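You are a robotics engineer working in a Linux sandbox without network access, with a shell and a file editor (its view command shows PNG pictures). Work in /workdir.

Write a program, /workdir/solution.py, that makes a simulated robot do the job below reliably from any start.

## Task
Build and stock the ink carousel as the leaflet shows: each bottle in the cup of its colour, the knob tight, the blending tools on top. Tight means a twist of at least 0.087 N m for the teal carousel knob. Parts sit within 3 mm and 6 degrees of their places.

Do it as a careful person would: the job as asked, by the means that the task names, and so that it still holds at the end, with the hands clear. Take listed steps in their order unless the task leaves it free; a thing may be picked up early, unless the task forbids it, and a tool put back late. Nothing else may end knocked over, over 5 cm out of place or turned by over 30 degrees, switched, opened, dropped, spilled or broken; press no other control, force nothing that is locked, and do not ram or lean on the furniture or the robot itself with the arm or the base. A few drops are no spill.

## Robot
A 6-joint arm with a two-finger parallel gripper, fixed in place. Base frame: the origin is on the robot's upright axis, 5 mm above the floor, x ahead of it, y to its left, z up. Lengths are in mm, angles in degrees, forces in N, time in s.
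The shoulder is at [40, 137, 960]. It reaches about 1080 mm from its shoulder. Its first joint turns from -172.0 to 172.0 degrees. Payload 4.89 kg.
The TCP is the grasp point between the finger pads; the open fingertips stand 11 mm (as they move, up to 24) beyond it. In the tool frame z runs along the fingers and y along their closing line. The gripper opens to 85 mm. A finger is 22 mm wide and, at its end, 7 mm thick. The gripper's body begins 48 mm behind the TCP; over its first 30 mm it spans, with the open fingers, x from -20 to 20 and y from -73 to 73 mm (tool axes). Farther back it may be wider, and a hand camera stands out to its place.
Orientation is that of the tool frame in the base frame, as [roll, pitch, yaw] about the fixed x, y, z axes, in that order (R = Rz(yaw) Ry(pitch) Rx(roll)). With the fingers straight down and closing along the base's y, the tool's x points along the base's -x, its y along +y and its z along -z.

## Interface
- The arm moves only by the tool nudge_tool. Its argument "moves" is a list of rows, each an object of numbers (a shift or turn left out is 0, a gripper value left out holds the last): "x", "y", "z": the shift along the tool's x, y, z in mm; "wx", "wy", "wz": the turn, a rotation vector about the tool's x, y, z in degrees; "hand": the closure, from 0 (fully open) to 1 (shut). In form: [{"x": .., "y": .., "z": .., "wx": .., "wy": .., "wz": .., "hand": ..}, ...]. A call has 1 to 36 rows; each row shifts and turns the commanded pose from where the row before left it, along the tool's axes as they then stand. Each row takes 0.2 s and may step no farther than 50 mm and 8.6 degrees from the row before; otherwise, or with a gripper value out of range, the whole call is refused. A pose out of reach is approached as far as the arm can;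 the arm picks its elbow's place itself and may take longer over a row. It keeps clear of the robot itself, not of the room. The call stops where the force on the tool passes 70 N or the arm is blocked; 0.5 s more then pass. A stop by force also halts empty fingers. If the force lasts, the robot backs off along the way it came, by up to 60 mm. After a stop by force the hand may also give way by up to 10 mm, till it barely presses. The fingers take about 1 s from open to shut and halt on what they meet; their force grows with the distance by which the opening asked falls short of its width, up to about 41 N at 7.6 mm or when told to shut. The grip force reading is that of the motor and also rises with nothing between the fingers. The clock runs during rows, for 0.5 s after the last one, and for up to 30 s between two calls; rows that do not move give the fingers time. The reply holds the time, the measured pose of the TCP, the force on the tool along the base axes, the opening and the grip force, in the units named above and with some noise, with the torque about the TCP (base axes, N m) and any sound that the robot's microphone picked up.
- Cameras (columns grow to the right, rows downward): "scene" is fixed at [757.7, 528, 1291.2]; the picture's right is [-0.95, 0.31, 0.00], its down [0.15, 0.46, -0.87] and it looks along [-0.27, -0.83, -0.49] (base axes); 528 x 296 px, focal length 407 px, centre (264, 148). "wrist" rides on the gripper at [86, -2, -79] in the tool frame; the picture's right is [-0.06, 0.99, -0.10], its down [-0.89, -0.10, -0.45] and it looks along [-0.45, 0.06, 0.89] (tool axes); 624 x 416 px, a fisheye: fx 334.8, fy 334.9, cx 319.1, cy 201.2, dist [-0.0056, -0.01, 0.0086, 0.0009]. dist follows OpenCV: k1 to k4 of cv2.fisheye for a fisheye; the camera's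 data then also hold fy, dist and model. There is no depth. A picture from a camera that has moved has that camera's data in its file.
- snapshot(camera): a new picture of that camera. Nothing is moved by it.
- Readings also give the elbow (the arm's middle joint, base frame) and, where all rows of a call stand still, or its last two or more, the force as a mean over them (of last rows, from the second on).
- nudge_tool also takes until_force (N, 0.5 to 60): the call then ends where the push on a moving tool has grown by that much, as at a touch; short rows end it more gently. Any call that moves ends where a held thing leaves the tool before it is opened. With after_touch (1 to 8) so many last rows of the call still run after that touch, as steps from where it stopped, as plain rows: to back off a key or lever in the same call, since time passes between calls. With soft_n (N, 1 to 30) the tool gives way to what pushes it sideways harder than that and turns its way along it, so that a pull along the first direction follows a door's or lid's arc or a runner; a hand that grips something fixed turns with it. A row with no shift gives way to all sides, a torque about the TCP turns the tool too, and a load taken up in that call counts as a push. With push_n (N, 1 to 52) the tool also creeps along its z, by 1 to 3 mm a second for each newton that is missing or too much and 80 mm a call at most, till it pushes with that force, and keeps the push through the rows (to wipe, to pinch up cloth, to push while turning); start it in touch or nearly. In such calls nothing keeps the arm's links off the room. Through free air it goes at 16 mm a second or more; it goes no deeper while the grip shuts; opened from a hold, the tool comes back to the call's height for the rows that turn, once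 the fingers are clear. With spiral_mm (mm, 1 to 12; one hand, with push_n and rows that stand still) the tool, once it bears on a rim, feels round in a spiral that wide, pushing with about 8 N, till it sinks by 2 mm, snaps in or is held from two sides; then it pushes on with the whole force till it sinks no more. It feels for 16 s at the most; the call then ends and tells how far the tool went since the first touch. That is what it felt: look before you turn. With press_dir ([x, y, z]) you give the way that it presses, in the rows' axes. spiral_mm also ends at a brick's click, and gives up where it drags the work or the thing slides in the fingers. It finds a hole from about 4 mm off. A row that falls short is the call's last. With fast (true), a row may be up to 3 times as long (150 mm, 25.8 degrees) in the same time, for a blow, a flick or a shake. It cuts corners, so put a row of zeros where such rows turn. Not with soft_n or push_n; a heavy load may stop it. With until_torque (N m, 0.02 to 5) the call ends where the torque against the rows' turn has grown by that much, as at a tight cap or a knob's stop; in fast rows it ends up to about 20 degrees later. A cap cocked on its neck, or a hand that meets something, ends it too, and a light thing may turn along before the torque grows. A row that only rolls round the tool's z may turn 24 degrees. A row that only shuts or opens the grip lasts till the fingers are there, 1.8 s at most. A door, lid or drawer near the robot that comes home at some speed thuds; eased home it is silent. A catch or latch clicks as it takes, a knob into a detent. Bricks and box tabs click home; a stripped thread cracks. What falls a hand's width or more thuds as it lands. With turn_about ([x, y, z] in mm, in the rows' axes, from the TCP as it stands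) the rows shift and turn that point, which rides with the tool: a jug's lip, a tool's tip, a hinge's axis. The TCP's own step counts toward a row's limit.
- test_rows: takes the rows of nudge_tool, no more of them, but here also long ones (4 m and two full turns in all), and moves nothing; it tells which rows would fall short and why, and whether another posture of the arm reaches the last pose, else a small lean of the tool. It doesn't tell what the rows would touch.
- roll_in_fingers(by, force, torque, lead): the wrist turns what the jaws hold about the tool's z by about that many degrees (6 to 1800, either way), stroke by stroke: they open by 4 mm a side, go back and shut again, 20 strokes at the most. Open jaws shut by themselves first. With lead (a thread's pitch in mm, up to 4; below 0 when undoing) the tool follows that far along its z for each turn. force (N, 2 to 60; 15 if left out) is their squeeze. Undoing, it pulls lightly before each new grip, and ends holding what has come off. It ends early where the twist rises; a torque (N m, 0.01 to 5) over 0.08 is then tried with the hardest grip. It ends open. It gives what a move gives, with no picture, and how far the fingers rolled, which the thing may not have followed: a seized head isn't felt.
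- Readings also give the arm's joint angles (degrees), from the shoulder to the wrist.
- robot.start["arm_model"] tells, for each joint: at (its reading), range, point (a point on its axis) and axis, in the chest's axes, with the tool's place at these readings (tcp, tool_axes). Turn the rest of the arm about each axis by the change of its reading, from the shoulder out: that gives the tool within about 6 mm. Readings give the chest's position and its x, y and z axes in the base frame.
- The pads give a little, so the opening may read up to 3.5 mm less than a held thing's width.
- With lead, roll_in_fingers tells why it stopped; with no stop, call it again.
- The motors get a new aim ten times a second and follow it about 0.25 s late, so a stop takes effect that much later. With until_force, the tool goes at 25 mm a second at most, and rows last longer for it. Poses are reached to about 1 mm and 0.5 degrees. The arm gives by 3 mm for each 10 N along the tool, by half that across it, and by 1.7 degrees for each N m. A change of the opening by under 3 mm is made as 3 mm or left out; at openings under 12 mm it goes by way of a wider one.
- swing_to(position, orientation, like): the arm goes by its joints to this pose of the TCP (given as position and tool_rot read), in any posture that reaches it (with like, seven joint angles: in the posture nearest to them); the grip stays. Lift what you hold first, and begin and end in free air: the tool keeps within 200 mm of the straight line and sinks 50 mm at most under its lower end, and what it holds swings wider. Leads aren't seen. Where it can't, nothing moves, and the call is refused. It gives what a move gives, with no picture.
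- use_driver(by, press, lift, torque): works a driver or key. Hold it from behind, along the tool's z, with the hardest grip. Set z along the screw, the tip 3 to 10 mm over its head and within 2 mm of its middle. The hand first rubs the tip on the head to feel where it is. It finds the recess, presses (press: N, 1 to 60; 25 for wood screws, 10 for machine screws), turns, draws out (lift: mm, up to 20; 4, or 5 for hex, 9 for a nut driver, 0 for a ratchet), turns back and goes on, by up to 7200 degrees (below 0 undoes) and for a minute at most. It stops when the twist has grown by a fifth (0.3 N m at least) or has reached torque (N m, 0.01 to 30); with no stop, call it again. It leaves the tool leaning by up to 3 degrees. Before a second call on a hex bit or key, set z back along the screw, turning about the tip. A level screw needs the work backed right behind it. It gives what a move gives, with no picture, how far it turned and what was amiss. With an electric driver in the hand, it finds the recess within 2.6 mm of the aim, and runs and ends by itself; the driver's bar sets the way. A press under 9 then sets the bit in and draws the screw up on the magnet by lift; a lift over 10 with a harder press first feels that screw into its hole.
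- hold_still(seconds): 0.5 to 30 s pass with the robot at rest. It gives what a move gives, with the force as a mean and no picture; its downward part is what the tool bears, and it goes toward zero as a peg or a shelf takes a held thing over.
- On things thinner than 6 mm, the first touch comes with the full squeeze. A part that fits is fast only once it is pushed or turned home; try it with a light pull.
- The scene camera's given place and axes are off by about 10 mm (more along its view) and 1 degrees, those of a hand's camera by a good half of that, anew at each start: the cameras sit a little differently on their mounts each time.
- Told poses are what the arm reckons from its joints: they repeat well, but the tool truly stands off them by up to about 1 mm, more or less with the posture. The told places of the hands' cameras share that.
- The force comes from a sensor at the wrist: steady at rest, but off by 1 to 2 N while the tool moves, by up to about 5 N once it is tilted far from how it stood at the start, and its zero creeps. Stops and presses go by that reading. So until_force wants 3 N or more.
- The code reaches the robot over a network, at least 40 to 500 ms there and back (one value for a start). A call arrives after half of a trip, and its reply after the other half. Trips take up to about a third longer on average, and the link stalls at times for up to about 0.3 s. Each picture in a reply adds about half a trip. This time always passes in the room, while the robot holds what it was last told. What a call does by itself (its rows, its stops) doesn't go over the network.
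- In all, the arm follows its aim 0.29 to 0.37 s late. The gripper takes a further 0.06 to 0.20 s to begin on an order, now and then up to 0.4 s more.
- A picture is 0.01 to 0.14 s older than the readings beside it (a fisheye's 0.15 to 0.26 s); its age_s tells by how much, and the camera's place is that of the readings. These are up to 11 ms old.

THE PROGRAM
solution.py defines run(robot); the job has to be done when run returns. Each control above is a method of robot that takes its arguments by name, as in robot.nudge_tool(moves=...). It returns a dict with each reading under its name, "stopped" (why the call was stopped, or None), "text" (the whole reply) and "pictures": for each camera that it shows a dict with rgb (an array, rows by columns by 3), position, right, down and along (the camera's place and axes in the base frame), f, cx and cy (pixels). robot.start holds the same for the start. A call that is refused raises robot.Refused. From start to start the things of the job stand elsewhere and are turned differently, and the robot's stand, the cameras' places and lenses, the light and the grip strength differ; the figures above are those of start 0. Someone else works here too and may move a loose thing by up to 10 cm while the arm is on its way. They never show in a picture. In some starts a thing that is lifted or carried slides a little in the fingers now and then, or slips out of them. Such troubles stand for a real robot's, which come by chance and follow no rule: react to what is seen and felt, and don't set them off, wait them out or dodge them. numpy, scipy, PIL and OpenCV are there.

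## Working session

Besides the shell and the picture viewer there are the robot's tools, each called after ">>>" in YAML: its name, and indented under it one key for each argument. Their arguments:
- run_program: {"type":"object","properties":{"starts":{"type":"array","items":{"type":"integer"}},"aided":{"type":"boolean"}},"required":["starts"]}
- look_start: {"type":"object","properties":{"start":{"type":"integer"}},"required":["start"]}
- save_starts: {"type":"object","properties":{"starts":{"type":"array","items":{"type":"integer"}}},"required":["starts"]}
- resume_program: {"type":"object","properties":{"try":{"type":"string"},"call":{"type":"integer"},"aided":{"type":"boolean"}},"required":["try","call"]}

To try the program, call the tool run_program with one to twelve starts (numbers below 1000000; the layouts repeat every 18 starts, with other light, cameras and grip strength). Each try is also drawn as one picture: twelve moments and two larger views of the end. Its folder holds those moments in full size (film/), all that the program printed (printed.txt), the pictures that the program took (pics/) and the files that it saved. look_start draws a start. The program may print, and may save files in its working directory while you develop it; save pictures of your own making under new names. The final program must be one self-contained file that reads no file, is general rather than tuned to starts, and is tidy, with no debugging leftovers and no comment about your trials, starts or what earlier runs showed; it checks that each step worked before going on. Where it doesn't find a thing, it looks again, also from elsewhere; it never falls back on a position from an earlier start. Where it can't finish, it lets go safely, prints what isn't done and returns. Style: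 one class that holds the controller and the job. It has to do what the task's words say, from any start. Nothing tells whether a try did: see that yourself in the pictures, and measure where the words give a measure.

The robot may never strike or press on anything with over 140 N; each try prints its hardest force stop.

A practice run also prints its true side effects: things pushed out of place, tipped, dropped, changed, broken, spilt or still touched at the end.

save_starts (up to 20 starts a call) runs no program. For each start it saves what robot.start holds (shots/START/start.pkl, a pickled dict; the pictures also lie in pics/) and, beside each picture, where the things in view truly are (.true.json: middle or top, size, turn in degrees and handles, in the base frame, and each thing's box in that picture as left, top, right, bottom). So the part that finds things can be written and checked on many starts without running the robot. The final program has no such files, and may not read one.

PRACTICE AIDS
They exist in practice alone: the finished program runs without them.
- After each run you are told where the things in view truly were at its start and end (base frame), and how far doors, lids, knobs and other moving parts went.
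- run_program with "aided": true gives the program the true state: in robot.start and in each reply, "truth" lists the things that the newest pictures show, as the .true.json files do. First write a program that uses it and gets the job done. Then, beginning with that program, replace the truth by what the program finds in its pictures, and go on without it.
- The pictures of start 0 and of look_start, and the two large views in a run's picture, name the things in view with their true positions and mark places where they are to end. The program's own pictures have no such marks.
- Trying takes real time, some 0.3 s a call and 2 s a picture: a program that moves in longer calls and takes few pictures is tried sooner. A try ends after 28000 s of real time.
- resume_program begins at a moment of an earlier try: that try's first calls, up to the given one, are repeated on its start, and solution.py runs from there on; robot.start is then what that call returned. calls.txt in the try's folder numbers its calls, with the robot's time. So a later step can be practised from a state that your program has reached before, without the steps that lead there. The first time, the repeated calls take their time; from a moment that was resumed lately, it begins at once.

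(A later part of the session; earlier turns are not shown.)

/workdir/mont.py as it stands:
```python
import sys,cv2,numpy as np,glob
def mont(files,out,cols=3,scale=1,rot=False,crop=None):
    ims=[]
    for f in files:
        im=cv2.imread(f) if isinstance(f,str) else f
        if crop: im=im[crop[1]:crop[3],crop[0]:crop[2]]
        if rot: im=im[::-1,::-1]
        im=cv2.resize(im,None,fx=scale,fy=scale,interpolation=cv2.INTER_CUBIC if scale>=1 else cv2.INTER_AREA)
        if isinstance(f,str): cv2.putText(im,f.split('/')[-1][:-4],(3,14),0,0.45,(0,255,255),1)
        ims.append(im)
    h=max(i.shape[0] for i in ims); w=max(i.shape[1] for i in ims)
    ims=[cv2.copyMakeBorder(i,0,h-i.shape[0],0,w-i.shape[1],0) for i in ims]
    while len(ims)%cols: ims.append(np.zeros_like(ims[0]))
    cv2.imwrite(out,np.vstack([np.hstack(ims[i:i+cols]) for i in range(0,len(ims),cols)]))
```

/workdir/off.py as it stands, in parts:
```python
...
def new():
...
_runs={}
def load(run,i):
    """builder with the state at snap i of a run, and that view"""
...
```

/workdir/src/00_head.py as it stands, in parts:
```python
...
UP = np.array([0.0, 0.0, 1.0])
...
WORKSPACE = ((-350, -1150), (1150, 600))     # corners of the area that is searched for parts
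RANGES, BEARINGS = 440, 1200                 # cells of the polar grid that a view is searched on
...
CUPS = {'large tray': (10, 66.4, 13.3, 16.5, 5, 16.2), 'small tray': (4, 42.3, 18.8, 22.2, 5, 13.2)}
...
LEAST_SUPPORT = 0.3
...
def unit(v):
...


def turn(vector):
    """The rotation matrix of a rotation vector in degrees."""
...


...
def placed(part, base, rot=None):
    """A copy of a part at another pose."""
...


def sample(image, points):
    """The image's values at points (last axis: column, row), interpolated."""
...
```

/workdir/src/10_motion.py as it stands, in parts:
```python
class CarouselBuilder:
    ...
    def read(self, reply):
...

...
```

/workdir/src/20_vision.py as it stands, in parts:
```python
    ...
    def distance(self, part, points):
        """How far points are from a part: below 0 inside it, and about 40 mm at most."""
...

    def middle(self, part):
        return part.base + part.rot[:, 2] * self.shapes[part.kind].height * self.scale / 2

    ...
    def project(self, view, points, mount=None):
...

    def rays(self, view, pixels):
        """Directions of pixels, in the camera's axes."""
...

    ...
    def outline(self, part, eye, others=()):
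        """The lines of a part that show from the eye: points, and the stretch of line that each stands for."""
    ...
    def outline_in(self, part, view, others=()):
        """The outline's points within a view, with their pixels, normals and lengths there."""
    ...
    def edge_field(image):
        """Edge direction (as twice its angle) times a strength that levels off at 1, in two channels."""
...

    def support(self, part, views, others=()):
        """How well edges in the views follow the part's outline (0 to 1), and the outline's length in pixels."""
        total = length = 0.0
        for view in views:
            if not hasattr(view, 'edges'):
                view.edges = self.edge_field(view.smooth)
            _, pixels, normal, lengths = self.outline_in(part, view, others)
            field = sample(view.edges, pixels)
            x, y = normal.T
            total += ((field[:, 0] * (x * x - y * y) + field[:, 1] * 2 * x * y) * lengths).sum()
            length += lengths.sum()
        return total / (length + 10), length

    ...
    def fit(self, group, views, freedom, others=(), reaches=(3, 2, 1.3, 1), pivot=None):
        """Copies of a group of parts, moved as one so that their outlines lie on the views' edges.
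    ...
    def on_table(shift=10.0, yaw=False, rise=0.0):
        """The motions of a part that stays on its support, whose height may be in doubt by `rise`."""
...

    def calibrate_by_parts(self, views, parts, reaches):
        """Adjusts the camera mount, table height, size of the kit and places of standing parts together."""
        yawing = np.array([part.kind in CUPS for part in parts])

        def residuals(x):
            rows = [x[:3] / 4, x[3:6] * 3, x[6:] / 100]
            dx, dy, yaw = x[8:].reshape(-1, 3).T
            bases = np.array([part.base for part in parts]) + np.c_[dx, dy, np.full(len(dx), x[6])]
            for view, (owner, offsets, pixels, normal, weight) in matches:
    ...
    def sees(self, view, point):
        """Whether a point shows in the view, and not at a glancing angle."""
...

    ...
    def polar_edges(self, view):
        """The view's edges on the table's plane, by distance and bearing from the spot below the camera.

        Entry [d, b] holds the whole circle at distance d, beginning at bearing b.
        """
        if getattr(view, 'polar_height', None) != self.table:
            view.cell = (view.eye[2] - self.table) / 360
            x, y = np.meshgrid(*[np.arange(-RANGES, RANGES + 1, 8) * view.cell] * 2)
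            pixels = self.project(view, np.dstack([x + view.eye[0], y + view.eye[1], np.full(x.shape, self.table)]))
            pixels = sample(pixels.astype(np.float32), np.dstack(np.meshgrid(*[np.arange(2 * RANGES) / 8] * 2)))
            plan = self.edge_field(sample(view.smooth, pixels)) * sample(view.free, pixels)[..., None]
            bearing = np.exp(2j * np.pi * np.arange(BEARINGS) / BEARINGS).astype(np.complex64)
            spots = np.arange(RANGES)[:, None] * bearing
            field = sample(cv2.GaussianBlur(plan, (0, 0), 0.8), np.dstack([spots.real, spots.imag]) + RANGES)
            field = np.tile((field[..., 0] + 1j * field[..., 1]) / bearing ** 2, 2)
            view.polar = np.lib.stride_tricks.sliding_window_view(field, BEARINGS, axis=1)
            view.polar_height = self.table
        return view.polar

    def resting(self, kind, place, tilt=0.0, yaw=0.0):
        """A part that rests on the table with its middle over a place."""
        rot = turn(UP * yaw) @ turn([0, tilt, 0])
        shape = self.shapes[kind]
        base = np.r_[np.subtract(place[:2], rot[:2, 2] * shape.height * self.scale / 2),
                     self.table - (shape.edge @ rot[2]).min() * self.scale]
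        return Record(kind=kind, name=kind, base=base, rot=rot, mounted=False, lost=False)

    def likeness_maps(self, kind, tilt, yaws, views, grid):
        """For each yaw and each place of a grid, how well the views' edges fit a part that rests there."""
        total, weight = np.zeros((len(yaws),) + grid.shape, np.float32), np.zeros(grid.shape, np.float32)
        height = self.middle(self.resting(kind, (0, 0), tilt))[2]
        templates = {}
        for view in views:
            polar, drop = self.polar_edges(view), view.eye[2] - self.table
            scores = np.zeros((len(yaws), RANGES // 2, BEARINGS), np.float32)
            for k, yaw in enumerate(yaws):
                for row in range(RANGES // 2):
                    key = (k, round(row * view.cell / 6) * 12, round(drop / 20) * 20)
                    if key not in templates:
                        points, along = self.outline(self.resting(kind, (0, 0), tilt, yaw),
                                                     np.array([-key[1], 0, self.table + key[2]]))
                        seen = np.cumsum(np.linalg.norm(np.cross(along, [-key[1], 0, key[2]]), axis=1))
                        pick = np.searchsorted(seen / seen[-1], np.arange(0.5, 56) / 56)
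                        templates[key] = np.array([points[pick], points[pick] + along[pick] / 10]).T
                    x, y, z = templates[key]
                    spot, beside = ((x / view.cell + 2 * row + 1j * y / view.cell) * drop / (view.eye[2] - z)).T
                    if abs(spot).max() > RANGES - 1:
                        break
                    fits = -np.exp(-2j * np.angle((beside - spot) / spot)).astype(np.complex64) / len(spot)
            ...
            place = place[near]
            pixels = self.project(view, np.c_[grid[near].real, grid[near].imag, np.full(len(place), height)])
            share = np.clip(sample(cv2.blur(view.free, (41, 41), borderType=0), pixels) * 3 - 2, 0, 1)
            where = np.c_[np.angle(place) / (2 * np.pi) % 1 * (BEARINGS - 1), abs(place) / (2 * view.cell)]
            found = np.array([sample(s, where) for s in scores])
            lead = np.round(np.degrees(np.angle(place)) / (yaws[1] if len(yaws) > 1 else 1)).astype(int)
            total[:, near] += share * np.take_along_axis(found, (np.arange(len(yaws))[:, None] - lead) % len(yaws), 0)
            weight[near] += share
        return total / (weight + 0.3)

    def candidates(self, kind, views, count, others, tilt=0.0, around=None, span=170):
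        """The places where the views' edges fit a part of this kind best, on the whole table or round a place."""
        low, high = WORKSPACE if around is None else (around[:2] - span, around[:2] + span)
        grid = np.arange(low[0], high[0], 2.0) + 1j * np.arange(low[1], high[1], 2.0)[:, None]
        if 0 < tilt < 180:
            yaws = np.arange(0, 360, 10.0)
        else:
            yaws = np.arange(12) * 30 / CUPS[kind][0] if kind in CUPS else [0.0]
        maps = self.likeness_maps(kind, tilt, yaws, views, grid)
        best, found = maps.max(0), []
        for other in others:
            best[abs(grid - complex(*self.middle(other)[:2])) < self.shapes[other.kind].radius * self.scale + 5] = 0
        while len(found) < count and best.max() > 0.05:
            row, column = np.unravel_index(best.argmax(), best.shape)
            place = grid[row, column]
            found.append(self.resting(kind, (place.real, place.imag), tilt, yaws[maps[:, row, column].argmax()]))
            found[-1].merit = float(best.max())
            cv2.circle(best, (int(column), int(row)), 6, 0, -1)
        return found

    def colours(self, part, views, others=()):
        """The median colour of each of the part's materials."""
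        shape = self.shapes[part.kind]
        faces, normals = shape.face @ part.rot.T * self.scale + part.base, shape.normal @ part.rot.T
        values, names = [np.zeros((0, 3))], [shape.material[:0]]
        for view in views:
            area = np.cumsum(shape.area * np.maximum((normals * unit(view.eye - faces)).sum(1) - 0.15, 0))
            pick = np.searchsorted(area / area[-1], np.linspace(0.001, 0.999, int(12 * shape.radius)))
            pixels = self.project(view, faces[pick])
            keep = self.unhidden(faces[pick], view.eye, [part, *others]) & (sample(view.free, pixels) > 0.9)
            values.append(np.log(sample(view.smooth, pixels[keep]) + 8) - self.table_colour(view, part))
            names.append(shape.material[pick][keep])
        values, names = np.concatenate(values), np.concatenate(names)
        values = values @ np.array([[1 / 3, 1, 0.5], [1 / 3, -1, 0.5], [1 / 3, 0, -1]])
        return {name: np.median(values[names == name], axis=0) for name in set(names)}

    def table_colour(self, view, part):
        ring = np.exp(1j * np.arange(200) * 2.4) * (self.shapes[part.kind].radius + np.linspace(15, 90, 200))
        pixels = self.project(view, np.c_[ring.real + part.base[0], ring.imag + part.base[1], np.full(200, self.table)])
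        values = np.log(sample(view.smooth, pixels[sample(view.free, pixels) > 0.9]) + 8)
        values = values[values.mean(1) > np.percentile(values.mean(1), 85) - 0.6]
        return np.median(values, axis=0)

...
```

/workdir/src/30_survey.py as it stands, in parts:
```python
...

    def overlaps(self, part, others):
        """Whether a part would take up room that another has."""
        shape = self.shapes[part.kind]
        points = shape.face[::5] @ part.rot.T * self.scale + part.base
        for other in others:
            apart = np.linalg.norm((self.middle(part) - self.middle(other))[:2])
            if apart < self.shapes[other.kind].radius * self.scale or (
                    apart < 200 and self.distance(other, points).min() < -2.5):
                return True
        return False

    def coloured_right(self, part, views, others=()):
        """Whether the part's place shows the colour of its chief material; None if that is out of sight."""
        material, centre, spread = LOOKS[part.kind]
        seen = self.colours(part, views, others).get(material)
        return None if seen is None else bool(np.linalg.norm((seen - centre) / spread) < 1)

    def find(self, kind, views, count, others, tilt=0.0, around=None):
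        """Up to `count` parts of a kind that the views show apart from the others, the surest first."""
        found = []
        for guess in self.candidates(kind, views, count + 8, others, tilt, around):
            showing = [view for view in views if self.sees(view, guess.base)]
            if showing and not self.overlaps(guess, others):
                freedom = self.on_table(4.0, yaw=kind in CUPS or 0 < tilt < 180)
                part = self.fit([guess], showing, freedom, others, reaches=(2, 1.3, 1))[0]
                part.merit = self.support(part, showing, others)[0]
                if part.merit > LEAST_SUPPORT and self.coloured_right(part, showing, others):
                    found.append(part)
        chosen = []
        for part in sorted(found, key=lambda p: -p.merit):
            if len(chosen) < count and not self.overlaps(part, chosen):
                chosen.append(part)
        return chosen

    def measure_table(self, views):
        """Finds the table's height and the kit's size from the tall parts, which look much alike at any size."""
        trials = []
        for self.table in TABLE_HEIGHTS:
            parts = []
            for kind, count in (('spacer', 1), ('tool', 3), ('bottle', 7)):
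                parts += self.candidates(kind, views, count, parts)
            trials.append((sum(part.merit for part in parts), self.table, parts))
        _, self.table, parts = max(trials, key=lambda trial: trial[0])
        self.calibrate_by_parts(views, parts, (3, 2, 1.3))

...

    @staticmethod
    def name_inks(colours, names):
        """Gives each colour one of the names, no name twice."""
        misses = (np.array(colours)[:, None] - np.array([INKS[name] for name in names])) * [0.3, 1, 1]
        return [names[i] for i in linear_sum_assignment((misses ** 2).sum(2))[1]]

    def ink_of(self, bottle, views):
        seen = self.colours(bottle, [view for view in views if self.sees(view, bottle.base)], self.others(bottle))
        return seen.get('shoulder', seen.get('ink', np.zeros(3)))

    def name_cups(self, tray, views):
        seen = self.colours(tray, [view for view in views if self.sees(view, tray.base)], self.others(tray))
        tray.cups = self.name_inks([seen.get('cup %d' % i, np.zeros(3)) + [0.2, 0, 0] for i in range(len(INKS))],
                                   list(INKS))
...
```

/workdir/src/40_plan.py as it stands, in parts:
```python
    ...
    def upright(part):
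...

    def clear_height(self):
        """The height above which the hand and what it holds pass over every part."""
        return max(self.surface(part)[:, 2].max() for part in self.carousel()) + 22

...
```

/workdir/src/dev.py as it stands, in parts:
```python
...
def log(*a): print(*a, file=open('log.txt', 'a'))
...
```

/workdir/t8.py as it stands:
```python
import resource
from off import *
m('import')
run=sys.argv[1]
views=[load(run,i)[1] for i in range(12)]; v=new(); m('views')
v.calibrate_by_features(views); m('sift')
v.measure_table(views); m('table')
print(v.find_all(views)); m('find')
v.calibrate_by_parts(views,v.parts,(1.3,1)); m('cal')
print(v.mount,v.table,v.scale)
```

View /workdir/v/a.png

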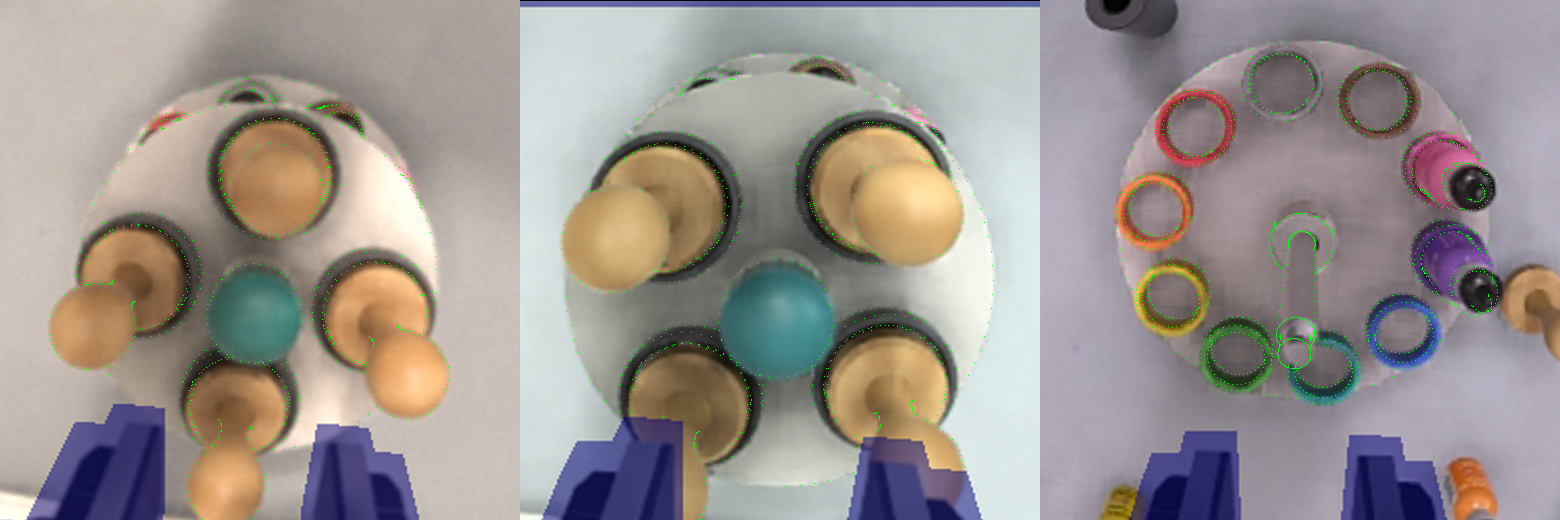

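```bash
cd /workdir && python - <<'EOF'
p='src/20_vision.py'; s=open(p).read()
s=s.replace('''            field = np.tile((field[..., 0] + 1j * field[..., 1]) / bearing ** 2, 2)
            view.polar = np.lib.stride_tricks.sliding_window_view(field, BEARINGS, axis=1)
            view.polar_height = self.table
        return view.polar
''','''            field = (field[..., 0] + 1j * field[..., 1]) / bearing ** 2
            view.polar, view.polar_height = np.round(field.view(np.float32) * 127).astype(np.int8), self.table
        field = np.tile((view.polar / np.float32(127)).view(np.complex64), 2)
        return np.lib.stride_tricks.sliding_window_view(field, BEARINGS, axis=1)
''')
s=s.replace('''        ring = np.exp(1j * np.arange(200) * 2.4) * (self.shapes[part.kind].radius + np.linspace(15, 90, 200))
        pixels = self.project(view, np.c_[ring.real + part.base[0], ring.imag + part.base[1], np.full(200, self.table)])
        values = np.log(sample(view.smooth, pixels[sample(view.free, pixels) > 0.9]) + 8)
''','''        """The colour of the table round a part, which stands for the light there."""
        inner = self.shapes[part.kind].radius + 15 + min(3 * (part.base[2] - self.table), 130)
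        ring = np.exp(1j * np.arange(200) * 2.4) * np.linspace(inner, inner + 75, 200)
        pixels = self.project(view, np.c_[ring.real + part.base[0], ring.imag + part.base[1], np.full(200, self.table)])
        showing = sample(view.free, pixels) > 0.9
        values = np.log((sample(view.smooth, pixels[showing]) if showing.any() else view.smooth[view.free > 0]) + 8)
''')
s=s.replace('''    def support(self, part, views, others=()):
        """How well edges in the views follow the part's outline (0 to 1), and the outline's length in pixels."""
        total = length = 0.0
        for view in views:
            if not hasattr(view, 'edges'):
                view.edges = self.edge_field(view.smooth)
            _, pixels, normal, lengths = self.outline_in(part, view, others)
            field = sample(view.edges, pixels)
            x, y = normal.T
            total += ((field[:, 0] * (x * x - y * y) + field[:, 1] * 2 * x * y) * lengths).sum()
''','''    def support(self, part, views, others=(), shifts=np.zeros(3)):
        """How well edges in the views follow the part's outline (0 to 1), and the outline's length in pixels.

        Given rows of shifts, it tells the first for each of them.
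        """
        total = length = 0.0
        for view in views:
            if not hasattr(view, 'edges'):
                view.edges = self.edge_field(view.smooth)
            points, _, normal, lengths = self.outline_in(part, view, others)
            field = sample(view.edges, self.project(view, points + shifts[..., None, :]))
            x, y = normal.T
            total += (field[..., 0] * (x * x - y * y) + field[..., 1] * 2 * x * y) @ lengths
''')
open(p,'w').write(s)
EOF
OMP_NUM_THREADS=1 python t8.py 019_start3 > /tmp/o8.txt &
cat > t9.py <<'EOF'
from off import *
R={}
for run in ['018_start21','019_start8','019_start10','019_start1','019_start14','019_start4']:
    load(run,0); L=_runs[run][0]
    for i,c in enumerate(L):
        if not c['held']: continue
        v,view,c=load(run,i); p=v.held
        if not v.upright(p): continue
        sh=np.outer(np.arange(-3,16,0.5),-UP)
        m,l=v.support(p,[view],(),sh); k=m.argmax()
        f=v.fit([placed(p,p.base+sh[k])],[view],np.array([[0,0,2.,0,0,0],np.r_[v.rot[:,1]*.5,0,0,0]]),reaches=(2,1.3,1))[0]
        x=unit(np.cross(v.rot[:,1],UP))
        g=v.fit([placed(p,p.base+sh[k])],[view],np.array([[0,0,2.,0,0,0],np.r_[v.rot[:,1]*.5,0,0,0],np.r_[x*.7,0,0,0],np.r_[0,0,0,v.rot[:,1]*2]]),reaches=(3,2,1.3,1),pivot=v.position+v.rot[:,2]*15)[0]
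        T=[t for t in c['truth'] if p.kind.split()[0] in t['name'] and p.name.split()[0] in t['name']]
        tz=min((t['centre']-v.middle(p) for t in T),key=np.linalg.norm)[2] if T else np.nan
        R.setdefault((p.kind),[]).append([m[6],m[k],sh[k][2],f.base[2]-p.base[2],v.support(f,[view])[0],g.base[2]-p.base[2],(g.base-p.base)@x,np.degrees(np.arcsin((g.rot[:,2]-p.rot[:,2])@x)),v.support(g,[view])[0]])
        if abs(f.base[2]-p.base[2])>2 or abs(tz)>2.6 and abs(tz)<30: print(run,i,p.name,np.array(R[p.kind][-1]),'true %.1f'%tz)
for k,a in R.items():
    a=np.array(a); print(k,len(a),'\n',np.percentile(a,[5,50,95],axis=0))
EOF
OMP_NUM_THREADS=1 python t9.py; wait; cat /tmp/o8.txt; for k in 1 3 4 5 6 8 13 14; do grep -B14 SCREW runs/019_start$k/log.txt | grep -o ' T [-0-9.]*' | tr -d '\nT'; echo; done
```

```text
import peak 93 now 93 cpu 0.2
views peak 177 now 177 cpu 0.4
sift peak 237 now 188 cpu 1.4
table peak 320 now 260 cpu 18.3
True
find peak 387 now 301 cpu 37.3
cal peak 387 now 265 cpu 44.3
[ 3.    2.95 -9.4  -0.31  0.18  0.54] 747.1879766495794 0.9625981532085919
  0.04  0.03  0.02  0.02  0.0  0.03  0.04  -0.04  0.03  0.1  0.12  0.09  0.11  0.5
  -0.02  -0.01  -0.02  -0.01  0.0  -0.02  -0.01  -0.03  -0.03  0.0  -0.05  0.03  0.28
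  -0.01  0.0  -0.02  0.0  -0.01  -0.01  -0.02  -0.01  -0.1  0.07  0.06  0.06  0.57
  0.0  -0.01  -0.03  -0.01  -0.02  -0.01  -0.03  0.0  -0.01  -0.05  0.06  0.05  0.04  0.53
  0.02  0.02  0.01  0.0  -0.05  0.07  0.09  0.1  0.11  0.12  0.13  0.11  0.2  0.49
  0.02  0.02  0.0  0.01  -0.03  0.08  0.1  0.1  0.12  0.13  0.14  0.12  0.12  0.65
  0.02  0.02  0.01  0.02  0.01  0.02  0.02  0.03  -0.07  0.09  0.08  0.08  0.35
  0.01  0.0  0.02  0.0  0.0  -0.01  -0.05  -0.01  0.09  0.09  0.09  0.08  0.06  0.44Traceback (most recent call last):
  File "/workdir/t9.py", line 4, in <module>
    load(run,0); L=_runs[run][0]
                   ^^^^^
NameError: name '_runs' is not defined
```

```bash
cd /workdir && sed -i 's/_runs/RUNS/g' off.py t9.py && OMP_NUM_THREADS=1 python t9.py
```

```text
018_start21 53 teal bottle [ 0.36  0.68 -3.   -2.47  0.66 -2.85  0.66 -0.87  0.67] true -4.3
018_start21 94 spacer [  0.02   0.03 -10.5  -10.72   0.03 -10.5   -1.29   1.04   0.06] true -184.8
019_start8 28 pink bottle [ 0.14  0.49 -2.   -2.65  0.58 -1.98 -0.16 -0.26  0.6 ] true -3.0
019_start8 29 pink bottle [ 0.41  0.73 -1.5  -2.16  0.69 -1.32 -0.12 -0.5   0.71] true -2.8
019_start8 52 green bottle [  0.     0.01 -11.5  -11.65   0.01 -11.59  -0.    -0.01   0.01] true -216.1
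019_start10 28 pink bottle [ 0.27  0.6  -2.   -2.37  0.6  -2.11 -0.04 -0.17  0.61] true -2.1
019_start10 39 blue bottle [ 0.3   0.57 -8.5  -8.99  0.59 -8.89  0.11 -0.21  0.59] true -9.9
019_start10 40 blue bottle [ 0.29  0.62 -9.   -9.23  0.7  -9.07 -0.08 -0.01  0.7 ] true -9.0
019_start10 41 blue bottle [ 0.22  0.65 -8.5  -8.73  0.67 -8.62  0.27 -0.46  0.66] true -9.6
019_start1 137 tool [ 0.52  0.56  2.    2.42  0.6   2.19  0.24 -0.22  0.6 ] true nan
019_start14 123 tool [ 0.24  0.41 -4.5  -3.45  0.39 -2.8  -1.94  1.54  0.51] true nan
019_start14 124 tool [ 0.28  0.53 -4.5  -2.76  0.46 -2.2  -1.62  1.22  0.63] true nan
019_start14 125 tool [ 0.22  0.45 -6.   -3.5   0.32 -2.71 -2.28  1.82  0.56] true nan
019_start4 131 tool [ 0.6   0.64  1.5   2.1   0.64  0.85  0.85 -1.18  0.67] true nan
ring 30 
 [[ 0.49  0.53 -0.77 -0.5   0.53 -0.77 -0.21 -1.35  0.58]
 [ 0.67  0.69 -0.    0.07  0.71  0.02 -0.06  0.17  0.72]
 [ 0.8   0.8   0.77  0.52  0.81  0.64  0.53  1.13  0.8 ]]
large tray 18 
 [[ 0.56  0.57 -0.5  -0.37  0.58 -0.11 -0.67 -0.46  0.66]
 [ 0.6   0.62 -0.    0.11  0.68  0.26 -0.28 -0.    0.7 ]
 [ 0.71  0.72  0.5   0.4   0.73  0.67  0.17  0.11  0.72]]
bottle 160 
 [[ 0.36  0.45 -1.52 -1.73  0.5  -1.35 -0.47 -0.83  0.5 ]
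 [ 0.6   0.63  0.5   0.16  0.65  0.34 -0.06 -0.19  0.65]
 [ 0.72  0.74  1.    0.98  0.74  1.21  0.69  0.36  0.76]]
spacer 14 
 [[ 0.36  0.4  -4.32 -4.1   0.42 -3.82 -0.52 -0.52  0.43]
 [ 0.64  0.74 -0.5  -0.14  0.71  0.    0.02 -0.21  0.73]
 [ 0.76  0.81  0.    0.43  0.8   0.54  0.37  0.37  0.81]]
small tray 12 
 [[ 0.63  0.63 -0.5  -0.29  0.7  -0.22 -0.42  0.02  0.71]
 [ 0.69  0.69 -0.    0.11  0.73  0.37 -0.19  0.23  0.75]
 [ 0.74  0.76  0.5   0.67  0.77  0.58  0.14  0.41  0.77]]
knob 12 
 [[ 0.57  0.6  -0.22 -0.34  0.6  -0.47 -0.15 -0.29  0.6 ]
 [ 0.66  0.67 -0.    0.02  0.69  0.07  0.03 -0.11  0.69]
 [ 0.84  0.85  0.5   0.62  0.85  0.51  0.17  0.22  0.86]]
tool 48 
 [[ 0.33  0.45 -3.45 -2.16  0.44 -1.79 -1.   -1.28  0.51]
 [ 0.55  0.56 -0.    0.25  0.59  0.23  0.64 -0.82  0.63]
 [ 0.66  0.67  1.32  1.43  0.68  1.13  1.19  0.72  0.72]]
```

```bash
cd /workdir
ls v | head -50; ls runs | head -30 | tr '\n' ' '
```

```text
a.png
b.png
inv0.pkl
inv11.pkl
inv12.pkl
inv16.pkl
inv19.pkl
inv20.pkl
inv21.pkl
inv25.pkl
inv27.pkl
inv28.pkl
inv31.pkl
inv32.pkl
inv4.pkl
inv5.pkl
inv6.pkl
inv8.pkl
s0.png
scenes0.png
scenes1.png
002_start1 003_start0 005_start0 006_start0 007_start0 007_start1 007_start10 007_start11 007_start2 007_start3 007_start4 007_start5 007_start6 007_start7 007_start8 007_start9 008_start12 008_start13 008_start14 008_start15 008_start16 008_start17 009_start0 010_start0 011_start0 012_start0 013_start0 014_start0 015_start0 016_start0 
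```

```bash
cd /workdir && ls runs/003_start0/pics/*wrist.png runs/005_start0/pics/*wrist.png runs/006_start0/pics/*wrist.png | wc -l; python - <<'EOF'
import glob
from mont import mont
F=sorted(glob.glob('runs/003_start0/pics/*wrist.png'))+sorted(glob.glob('runs/005_start0/pics/*wrist.png'))
print([f[5:8]+f[-14:-10] for f in F])
mont(F[:24],'v/a.png',6,0.3)
EOF
```

```text
80
['003/000', '003/002', '003/005', '003/007', '003/010', '003/012', '003/015', '003/017', '003/020', '003/022', '003/025', '003/027', '003/030', '003/034', '003/036', '003/039', '003/044', '003/051', '005/000', '005/006', '005/009', '005/011', '005/014', '005/016', '005/019', '005/021', '005/024', '005/026', '005/029', '005/031', '005/036', '005/039', '005/044', '005/049', '005/055', '005/060', '005/062', '005/067', '005/072', '005/078', '005/083', '005/086', '005/091', '005/093', '005/096', '005/099', '005/102', '005/105', '005/110', '005/113']
```

View /workdir/v/a.png

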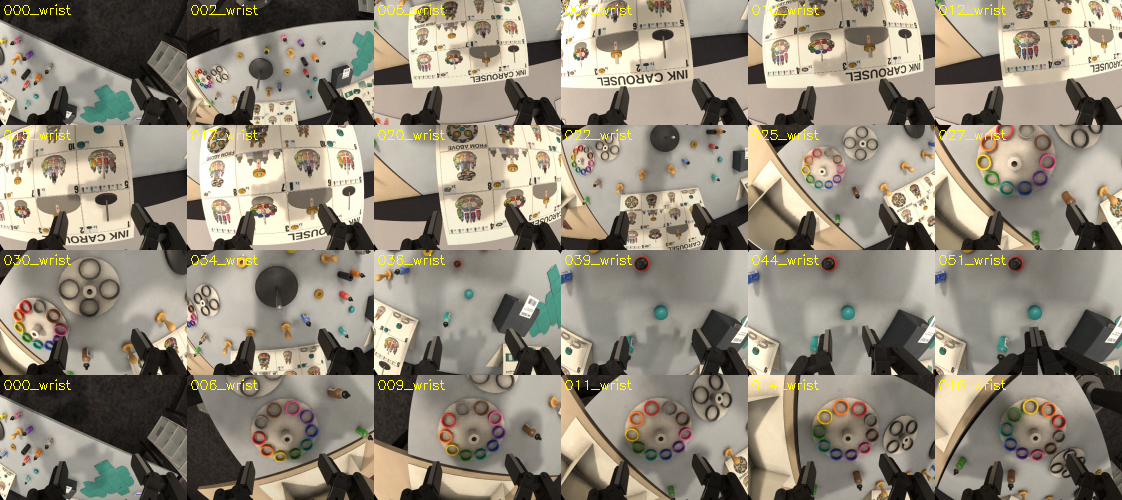

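```bash
cd /workdir && cat > t10.py <<'EOF'
from off import *
import json
v=new(); sift=cv2.SIFT_create(3000,contrastThreshold=0.02)
def get(f):
    c=json.load(open(f[:-4]+'.json')); im=cv2.imread(f)
    view=Record(focal=np.array([c.get('f',c.get('fx')),c['fy']]),centre=np.array([c['cx'],c['cy']]),dist=c['dist'],eye=np.zeros(3),axes=np.eye(3))
    k,d=sift.detectAndCompute(cv2.cvtColor(im,cv2.COLOR_BGR2GRAY),None)
    r=v.rays(view,np.array([p.pt for p in k])); return im,view,r[:,:2]/r[:,2:],d
ref=get('runs/003_start0/pics/022_wrist.png')
cor=v.rays(ref[1],np.array([[455.,222.],[193.,228.]]))
def H_to(a,b):
    M=[m for m,n in cv2.BFMatcher().knnMatch(a[3],b[3],k=2) if m.distance<.8*n.distance]
    if len(M)<10: return None,0
    H,inl=cv2.findHomography(a[2][[m.queryIdx for m in M]],b[2][[m.trainIdx for m in M]],cv2.RANSAC,0.005)
    return H,(0 if H is None else inl.sum())
keep=(ref[2][:,1]>0.08)&(abs(ref[2][:,0])<0.42+0.3*ref[2][:,1]); ref=(ref[0],ref[1],ref[2][keep],ref[3][keep])
W,Hh=400,330
P=cv2.getPerspectiveTransform(np.float32([[0,Hh],[W,Hh],[W,0],[0,0]]),np.float32([[0.45,0.055],[-0.41,0.075],[-0.80,1.75],[0.88,1.7]]))
g=np.dstack(list(np.meshgrid(np.arange(W),np.arange(Hh)))+[np.ones((Hh,W))])@P.T
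out=[]
for d in sorted(glob.glob('runs/019*'))[:12]:
    F=sorted(glob.glob(d+'/pics/*wrist.png'))[1:40]; S=[]
    for f in F:
        b=get(f); H,n=H_to(ref,b)
        if n>25:
            r=g@H.T; r*=np.sign(r[Hh-20,W//2,2]); px=v.project(b[1],r); w=sample(b[0],px)
            S.append(((w.mean(2)>110).mean()+n/1500,w))
    if S:
        im=max(S,key=lambda s:s[0])[1].copy(); cv2.putText(im,d[-7:],(3,14),0,0.45,(0,0,255),1); out.append(im)
mont(out,'v/a.png',4)
EOF
OMP_NUM_THREADS=1 python t10.py
```

```text
(no output)
```

View /workdir/v/a.png

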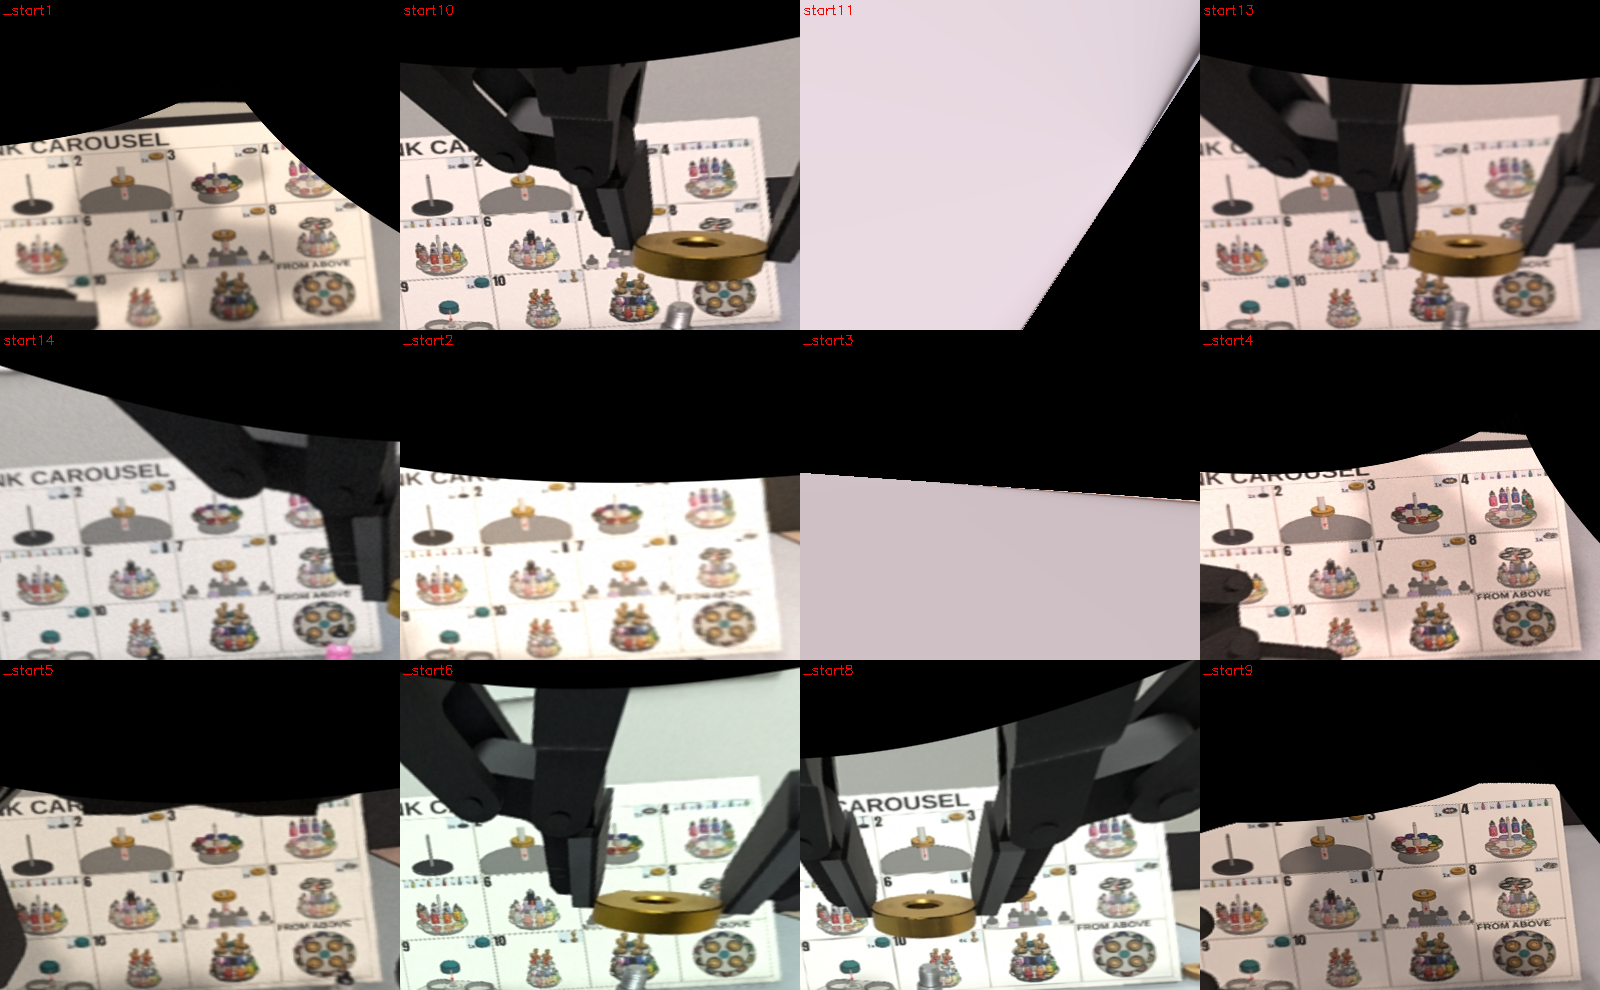

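```bash
cd /workdir && cp -r src src_v1 && python - <<'EOF'
def sub(p,a,b,n=1):
    s=open(p).read(); assert s.count(a)>=1,(p,a); open(p,'w').write(s.replace(a,b))
def between(p,a,b,new):
    s=open(p).read(); i=s.index(a); j=s.index(b,i) if b else len(s); open(p,'w').write(s[:i]+new+s[j:])
open('ed.py','w').write('''def sub(p,a,b):
    p='src/'+p; s=open(p).read(); assert s.count(a)==1,(p,a,s.count(a)); open(p,'w').write(s.replace(a,b))
def between(p,a,b,new):
    p='src/'+p; s=open(p).read(); i=s.index(a); j=s.index(b,i) if b else len(s); open(p,'w').write(s[:i]+new+s[j:])
H,M,V,S,P,J,D='00_head.py 10_motion.py 20_vision.py 30_survey.py 40_plan.py 50_job.py dev.py'.split()
''')
from ed import *
# ---- vision: search for a model at any height
between(V,'    def resting(self','    def likeness_maps','''    def resting(self, kind, place=(0, 0), tilt=0.0, yaw=0.0):
        """A part that rests on the table with its middle over a place."""
        rot = turn(UP * yaw) @ turn([0, tilt, 0])
        shape = self.shapes[kind]
        base = np.r_[np.subtract(place[:2], rot[:2, 2] * shape.height * self.scale / 2),
                     self.table - (shape.edge @ rot[2]).min() * self.scale]
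        return Record(kind=kind, name=kind, base=base, rot=rot, mounted=False, lost=False)

    @staticmethod
    def swung(model, yaw, place=(0, 0)):
        """A copy of a part that lies over the origin, turned about the vertical and moved over a place."""
        return placed(model, turn(UP * yaw) @ model.base + np.r_[place, 0], turn(UP * yaw) @ model.rot)

''')
sub(V,'''    def likeness_maps(self, kind, tilt, yaws, views, grid):
        """For each yaw and each place of a grid, how well the views' edges fit a part that rests there."""''','''    def likeness_maps(self, model, yaws, views, grid):
        """For each yaw and each place of a grid, how well the views' edges fit the model there."""''')
sub(V,'''        height = self.middle(self.resting(kind, (0, 0), tilt))[2]
        templates = {}''','''        height, templates = self.middle(model)[2], {}''')
sub(V,'''self.outline(self.resting(kind, (0, 0), tilt, yaw),
                                                     np.array([-key[1], 0, self.table + key[2]]))''','''self.outline(self.swung(model, yaw), np.r_[-key[1], 0, self.table + key[2]])''')
between(V,'    def candidates(self','    def colours(','''    def candidates(self, model, views, count, others, around=None):
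        """The poses where the views' edges fit the model best, on the whole table or round a place."""
        low, high = WORKSPACE if around is None else (around[:2] - 220, around[:2] + 220)
        grid = (np.arange(low[0], high[0], 2) + 1j * np.arange(low[1], high[1], 2)[:, None]).astype(np.complex64)
        if self.lying(model):
            yaws = np.arange(0, 360, 10.0)
        else:
            yaws = np.arange(12) * 30 / CUPS[model.kind][0] if model.kind in CUPS else [0.0]
        maps = self.likeness_maps(model, yaws, views, grid)
        best, found = maps.max(0), []
        for other in others:
            best[abs(grid - complex(*self.middle(other)[:2])) < self.shapes[other.kind].radius * self.scale * 0.85] = 0
        while len(found) < count and best.max() > 0.05:
            row, column = np.unravel_index(best.argmax(), best.shape)
            place = grid[row, column]
            found.append(self.swung(model, yaws[maps[:, row, column].argmax()], (place.real, place.imag)))
            found[-1].merit = float(best.max())
            cv2.circle(best, (int(column), int(row)), 6, 0, -1)
        return found

''')
sub(V,'        return total / (weight + 0.3)\n','        total /= weight + 0.3\n        return total\n')
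sub(V,'''    def middle(self, part):
''','''    @staticmethod
    def upright(part):
        return part.rot[2, 2] > 0.85

    @staticmethod
    def lying(part):
        return abs(part.rot[2, 2]) <= 0.85

    def surface(self, part):
        return self.shapes[part.kind].edge[::7] @ part.rot.T * self.scale + part.base

    def middle(self, part):
''')
between(P,'    @staticmethod\n    def upright','    def clear_height','')

# ---- survey
between(S,'    def overlaps(self','    def coloured_right','''    def overlaps(self, part, others):
        """Whether a part would take up room that another has."""
        points = np.r_[self.surface(part), self.surface(part) * 0.7 + self.middle(part) * 0.3]
        return any(self.distance(other, points).min() < -2.5 for other in others)

''')
between(S,'    def find(self','    def measure_table','''    def find(self, kind, views, count, others, tilts=(0,), around=None):
        """Up to `count` parts of a kind that the views show on the table apart from the others, the surest first."""
        found = []
        for tilt in tilts:
            for guess in self.candidates(self.resting(kind, tilt=tilt), views, count + 8, others, around):
                showing = [view for view in views if self.sees(view, guess.base)]
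                if showing and not self.overlaps(guess, others):
                    part = self.fit([guess], showing, self.on_table(guess), others, reaches=(2, 1.3, 1))[0]
                    part.merit = self.support(part, showing, others)[0]
                    if part.merit > LEAST_SUPPORT and self.coloured_right(part, showing, others):
                        found.append(part)
        chosen = []
        for part in sorted(found, key=lambda p: -p.merit):
            if len(chosen) < count and not self.overlaps(part, chosen):
                chosen.append(part)
        return chosen

''')
sub(S,'self.candidates(kind, views, count, parts)','self.candidates(self.resting(kind), views, count, parts)')
between(V,'    @staticmethod\n    def on_table','    def calibrate_by_parts','''    def on_table(self, part, rise=0.0):
        """The motions of a part that stays on its support, whose height may be in doubt by `rise`."""
        freedom = np.diag([4.0, 4.0, rise, 0, 0, 4.0 * (part.kind in CUPS or self.lying(part))])
        return freedom[freedom.any(1)]

''')
EOF
grep -n "on_table" src/*.py | cut -c1-150
```

```text
src/20_vision.py:264:    def on_table(self, part, rise=0.0):
src/30_survey.py:51:                    part = self.fit([guess], showing, self.on_table(guess), others, reaches=(2, 1.3, 1))[0]
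src/30_survey.py:165:                self.refit([part], [view], self.on_table(4.0, part.kind in CUPS or not self.upright(part)))
src/30_survey.py:221:        shift = self.refit(group, views, self.on_table(5.0, group[0].kind in CUPS, rise), reaches)
src/50_job.py:30:        shift = self.refit([part], [view], self.on_table(4.0, yawing), (6, 4, 2, 1.3))
src/50_job.py:33:        self.refit([part], [view, overview], self.on_table(4.0, yawing, 0.5), (2, 1.3, 1))
src/50_job.py:173:        fitted = self.fit([part], [view], self.on_table(3.0, part.kind in CUPS), self.others(part))[0]
```

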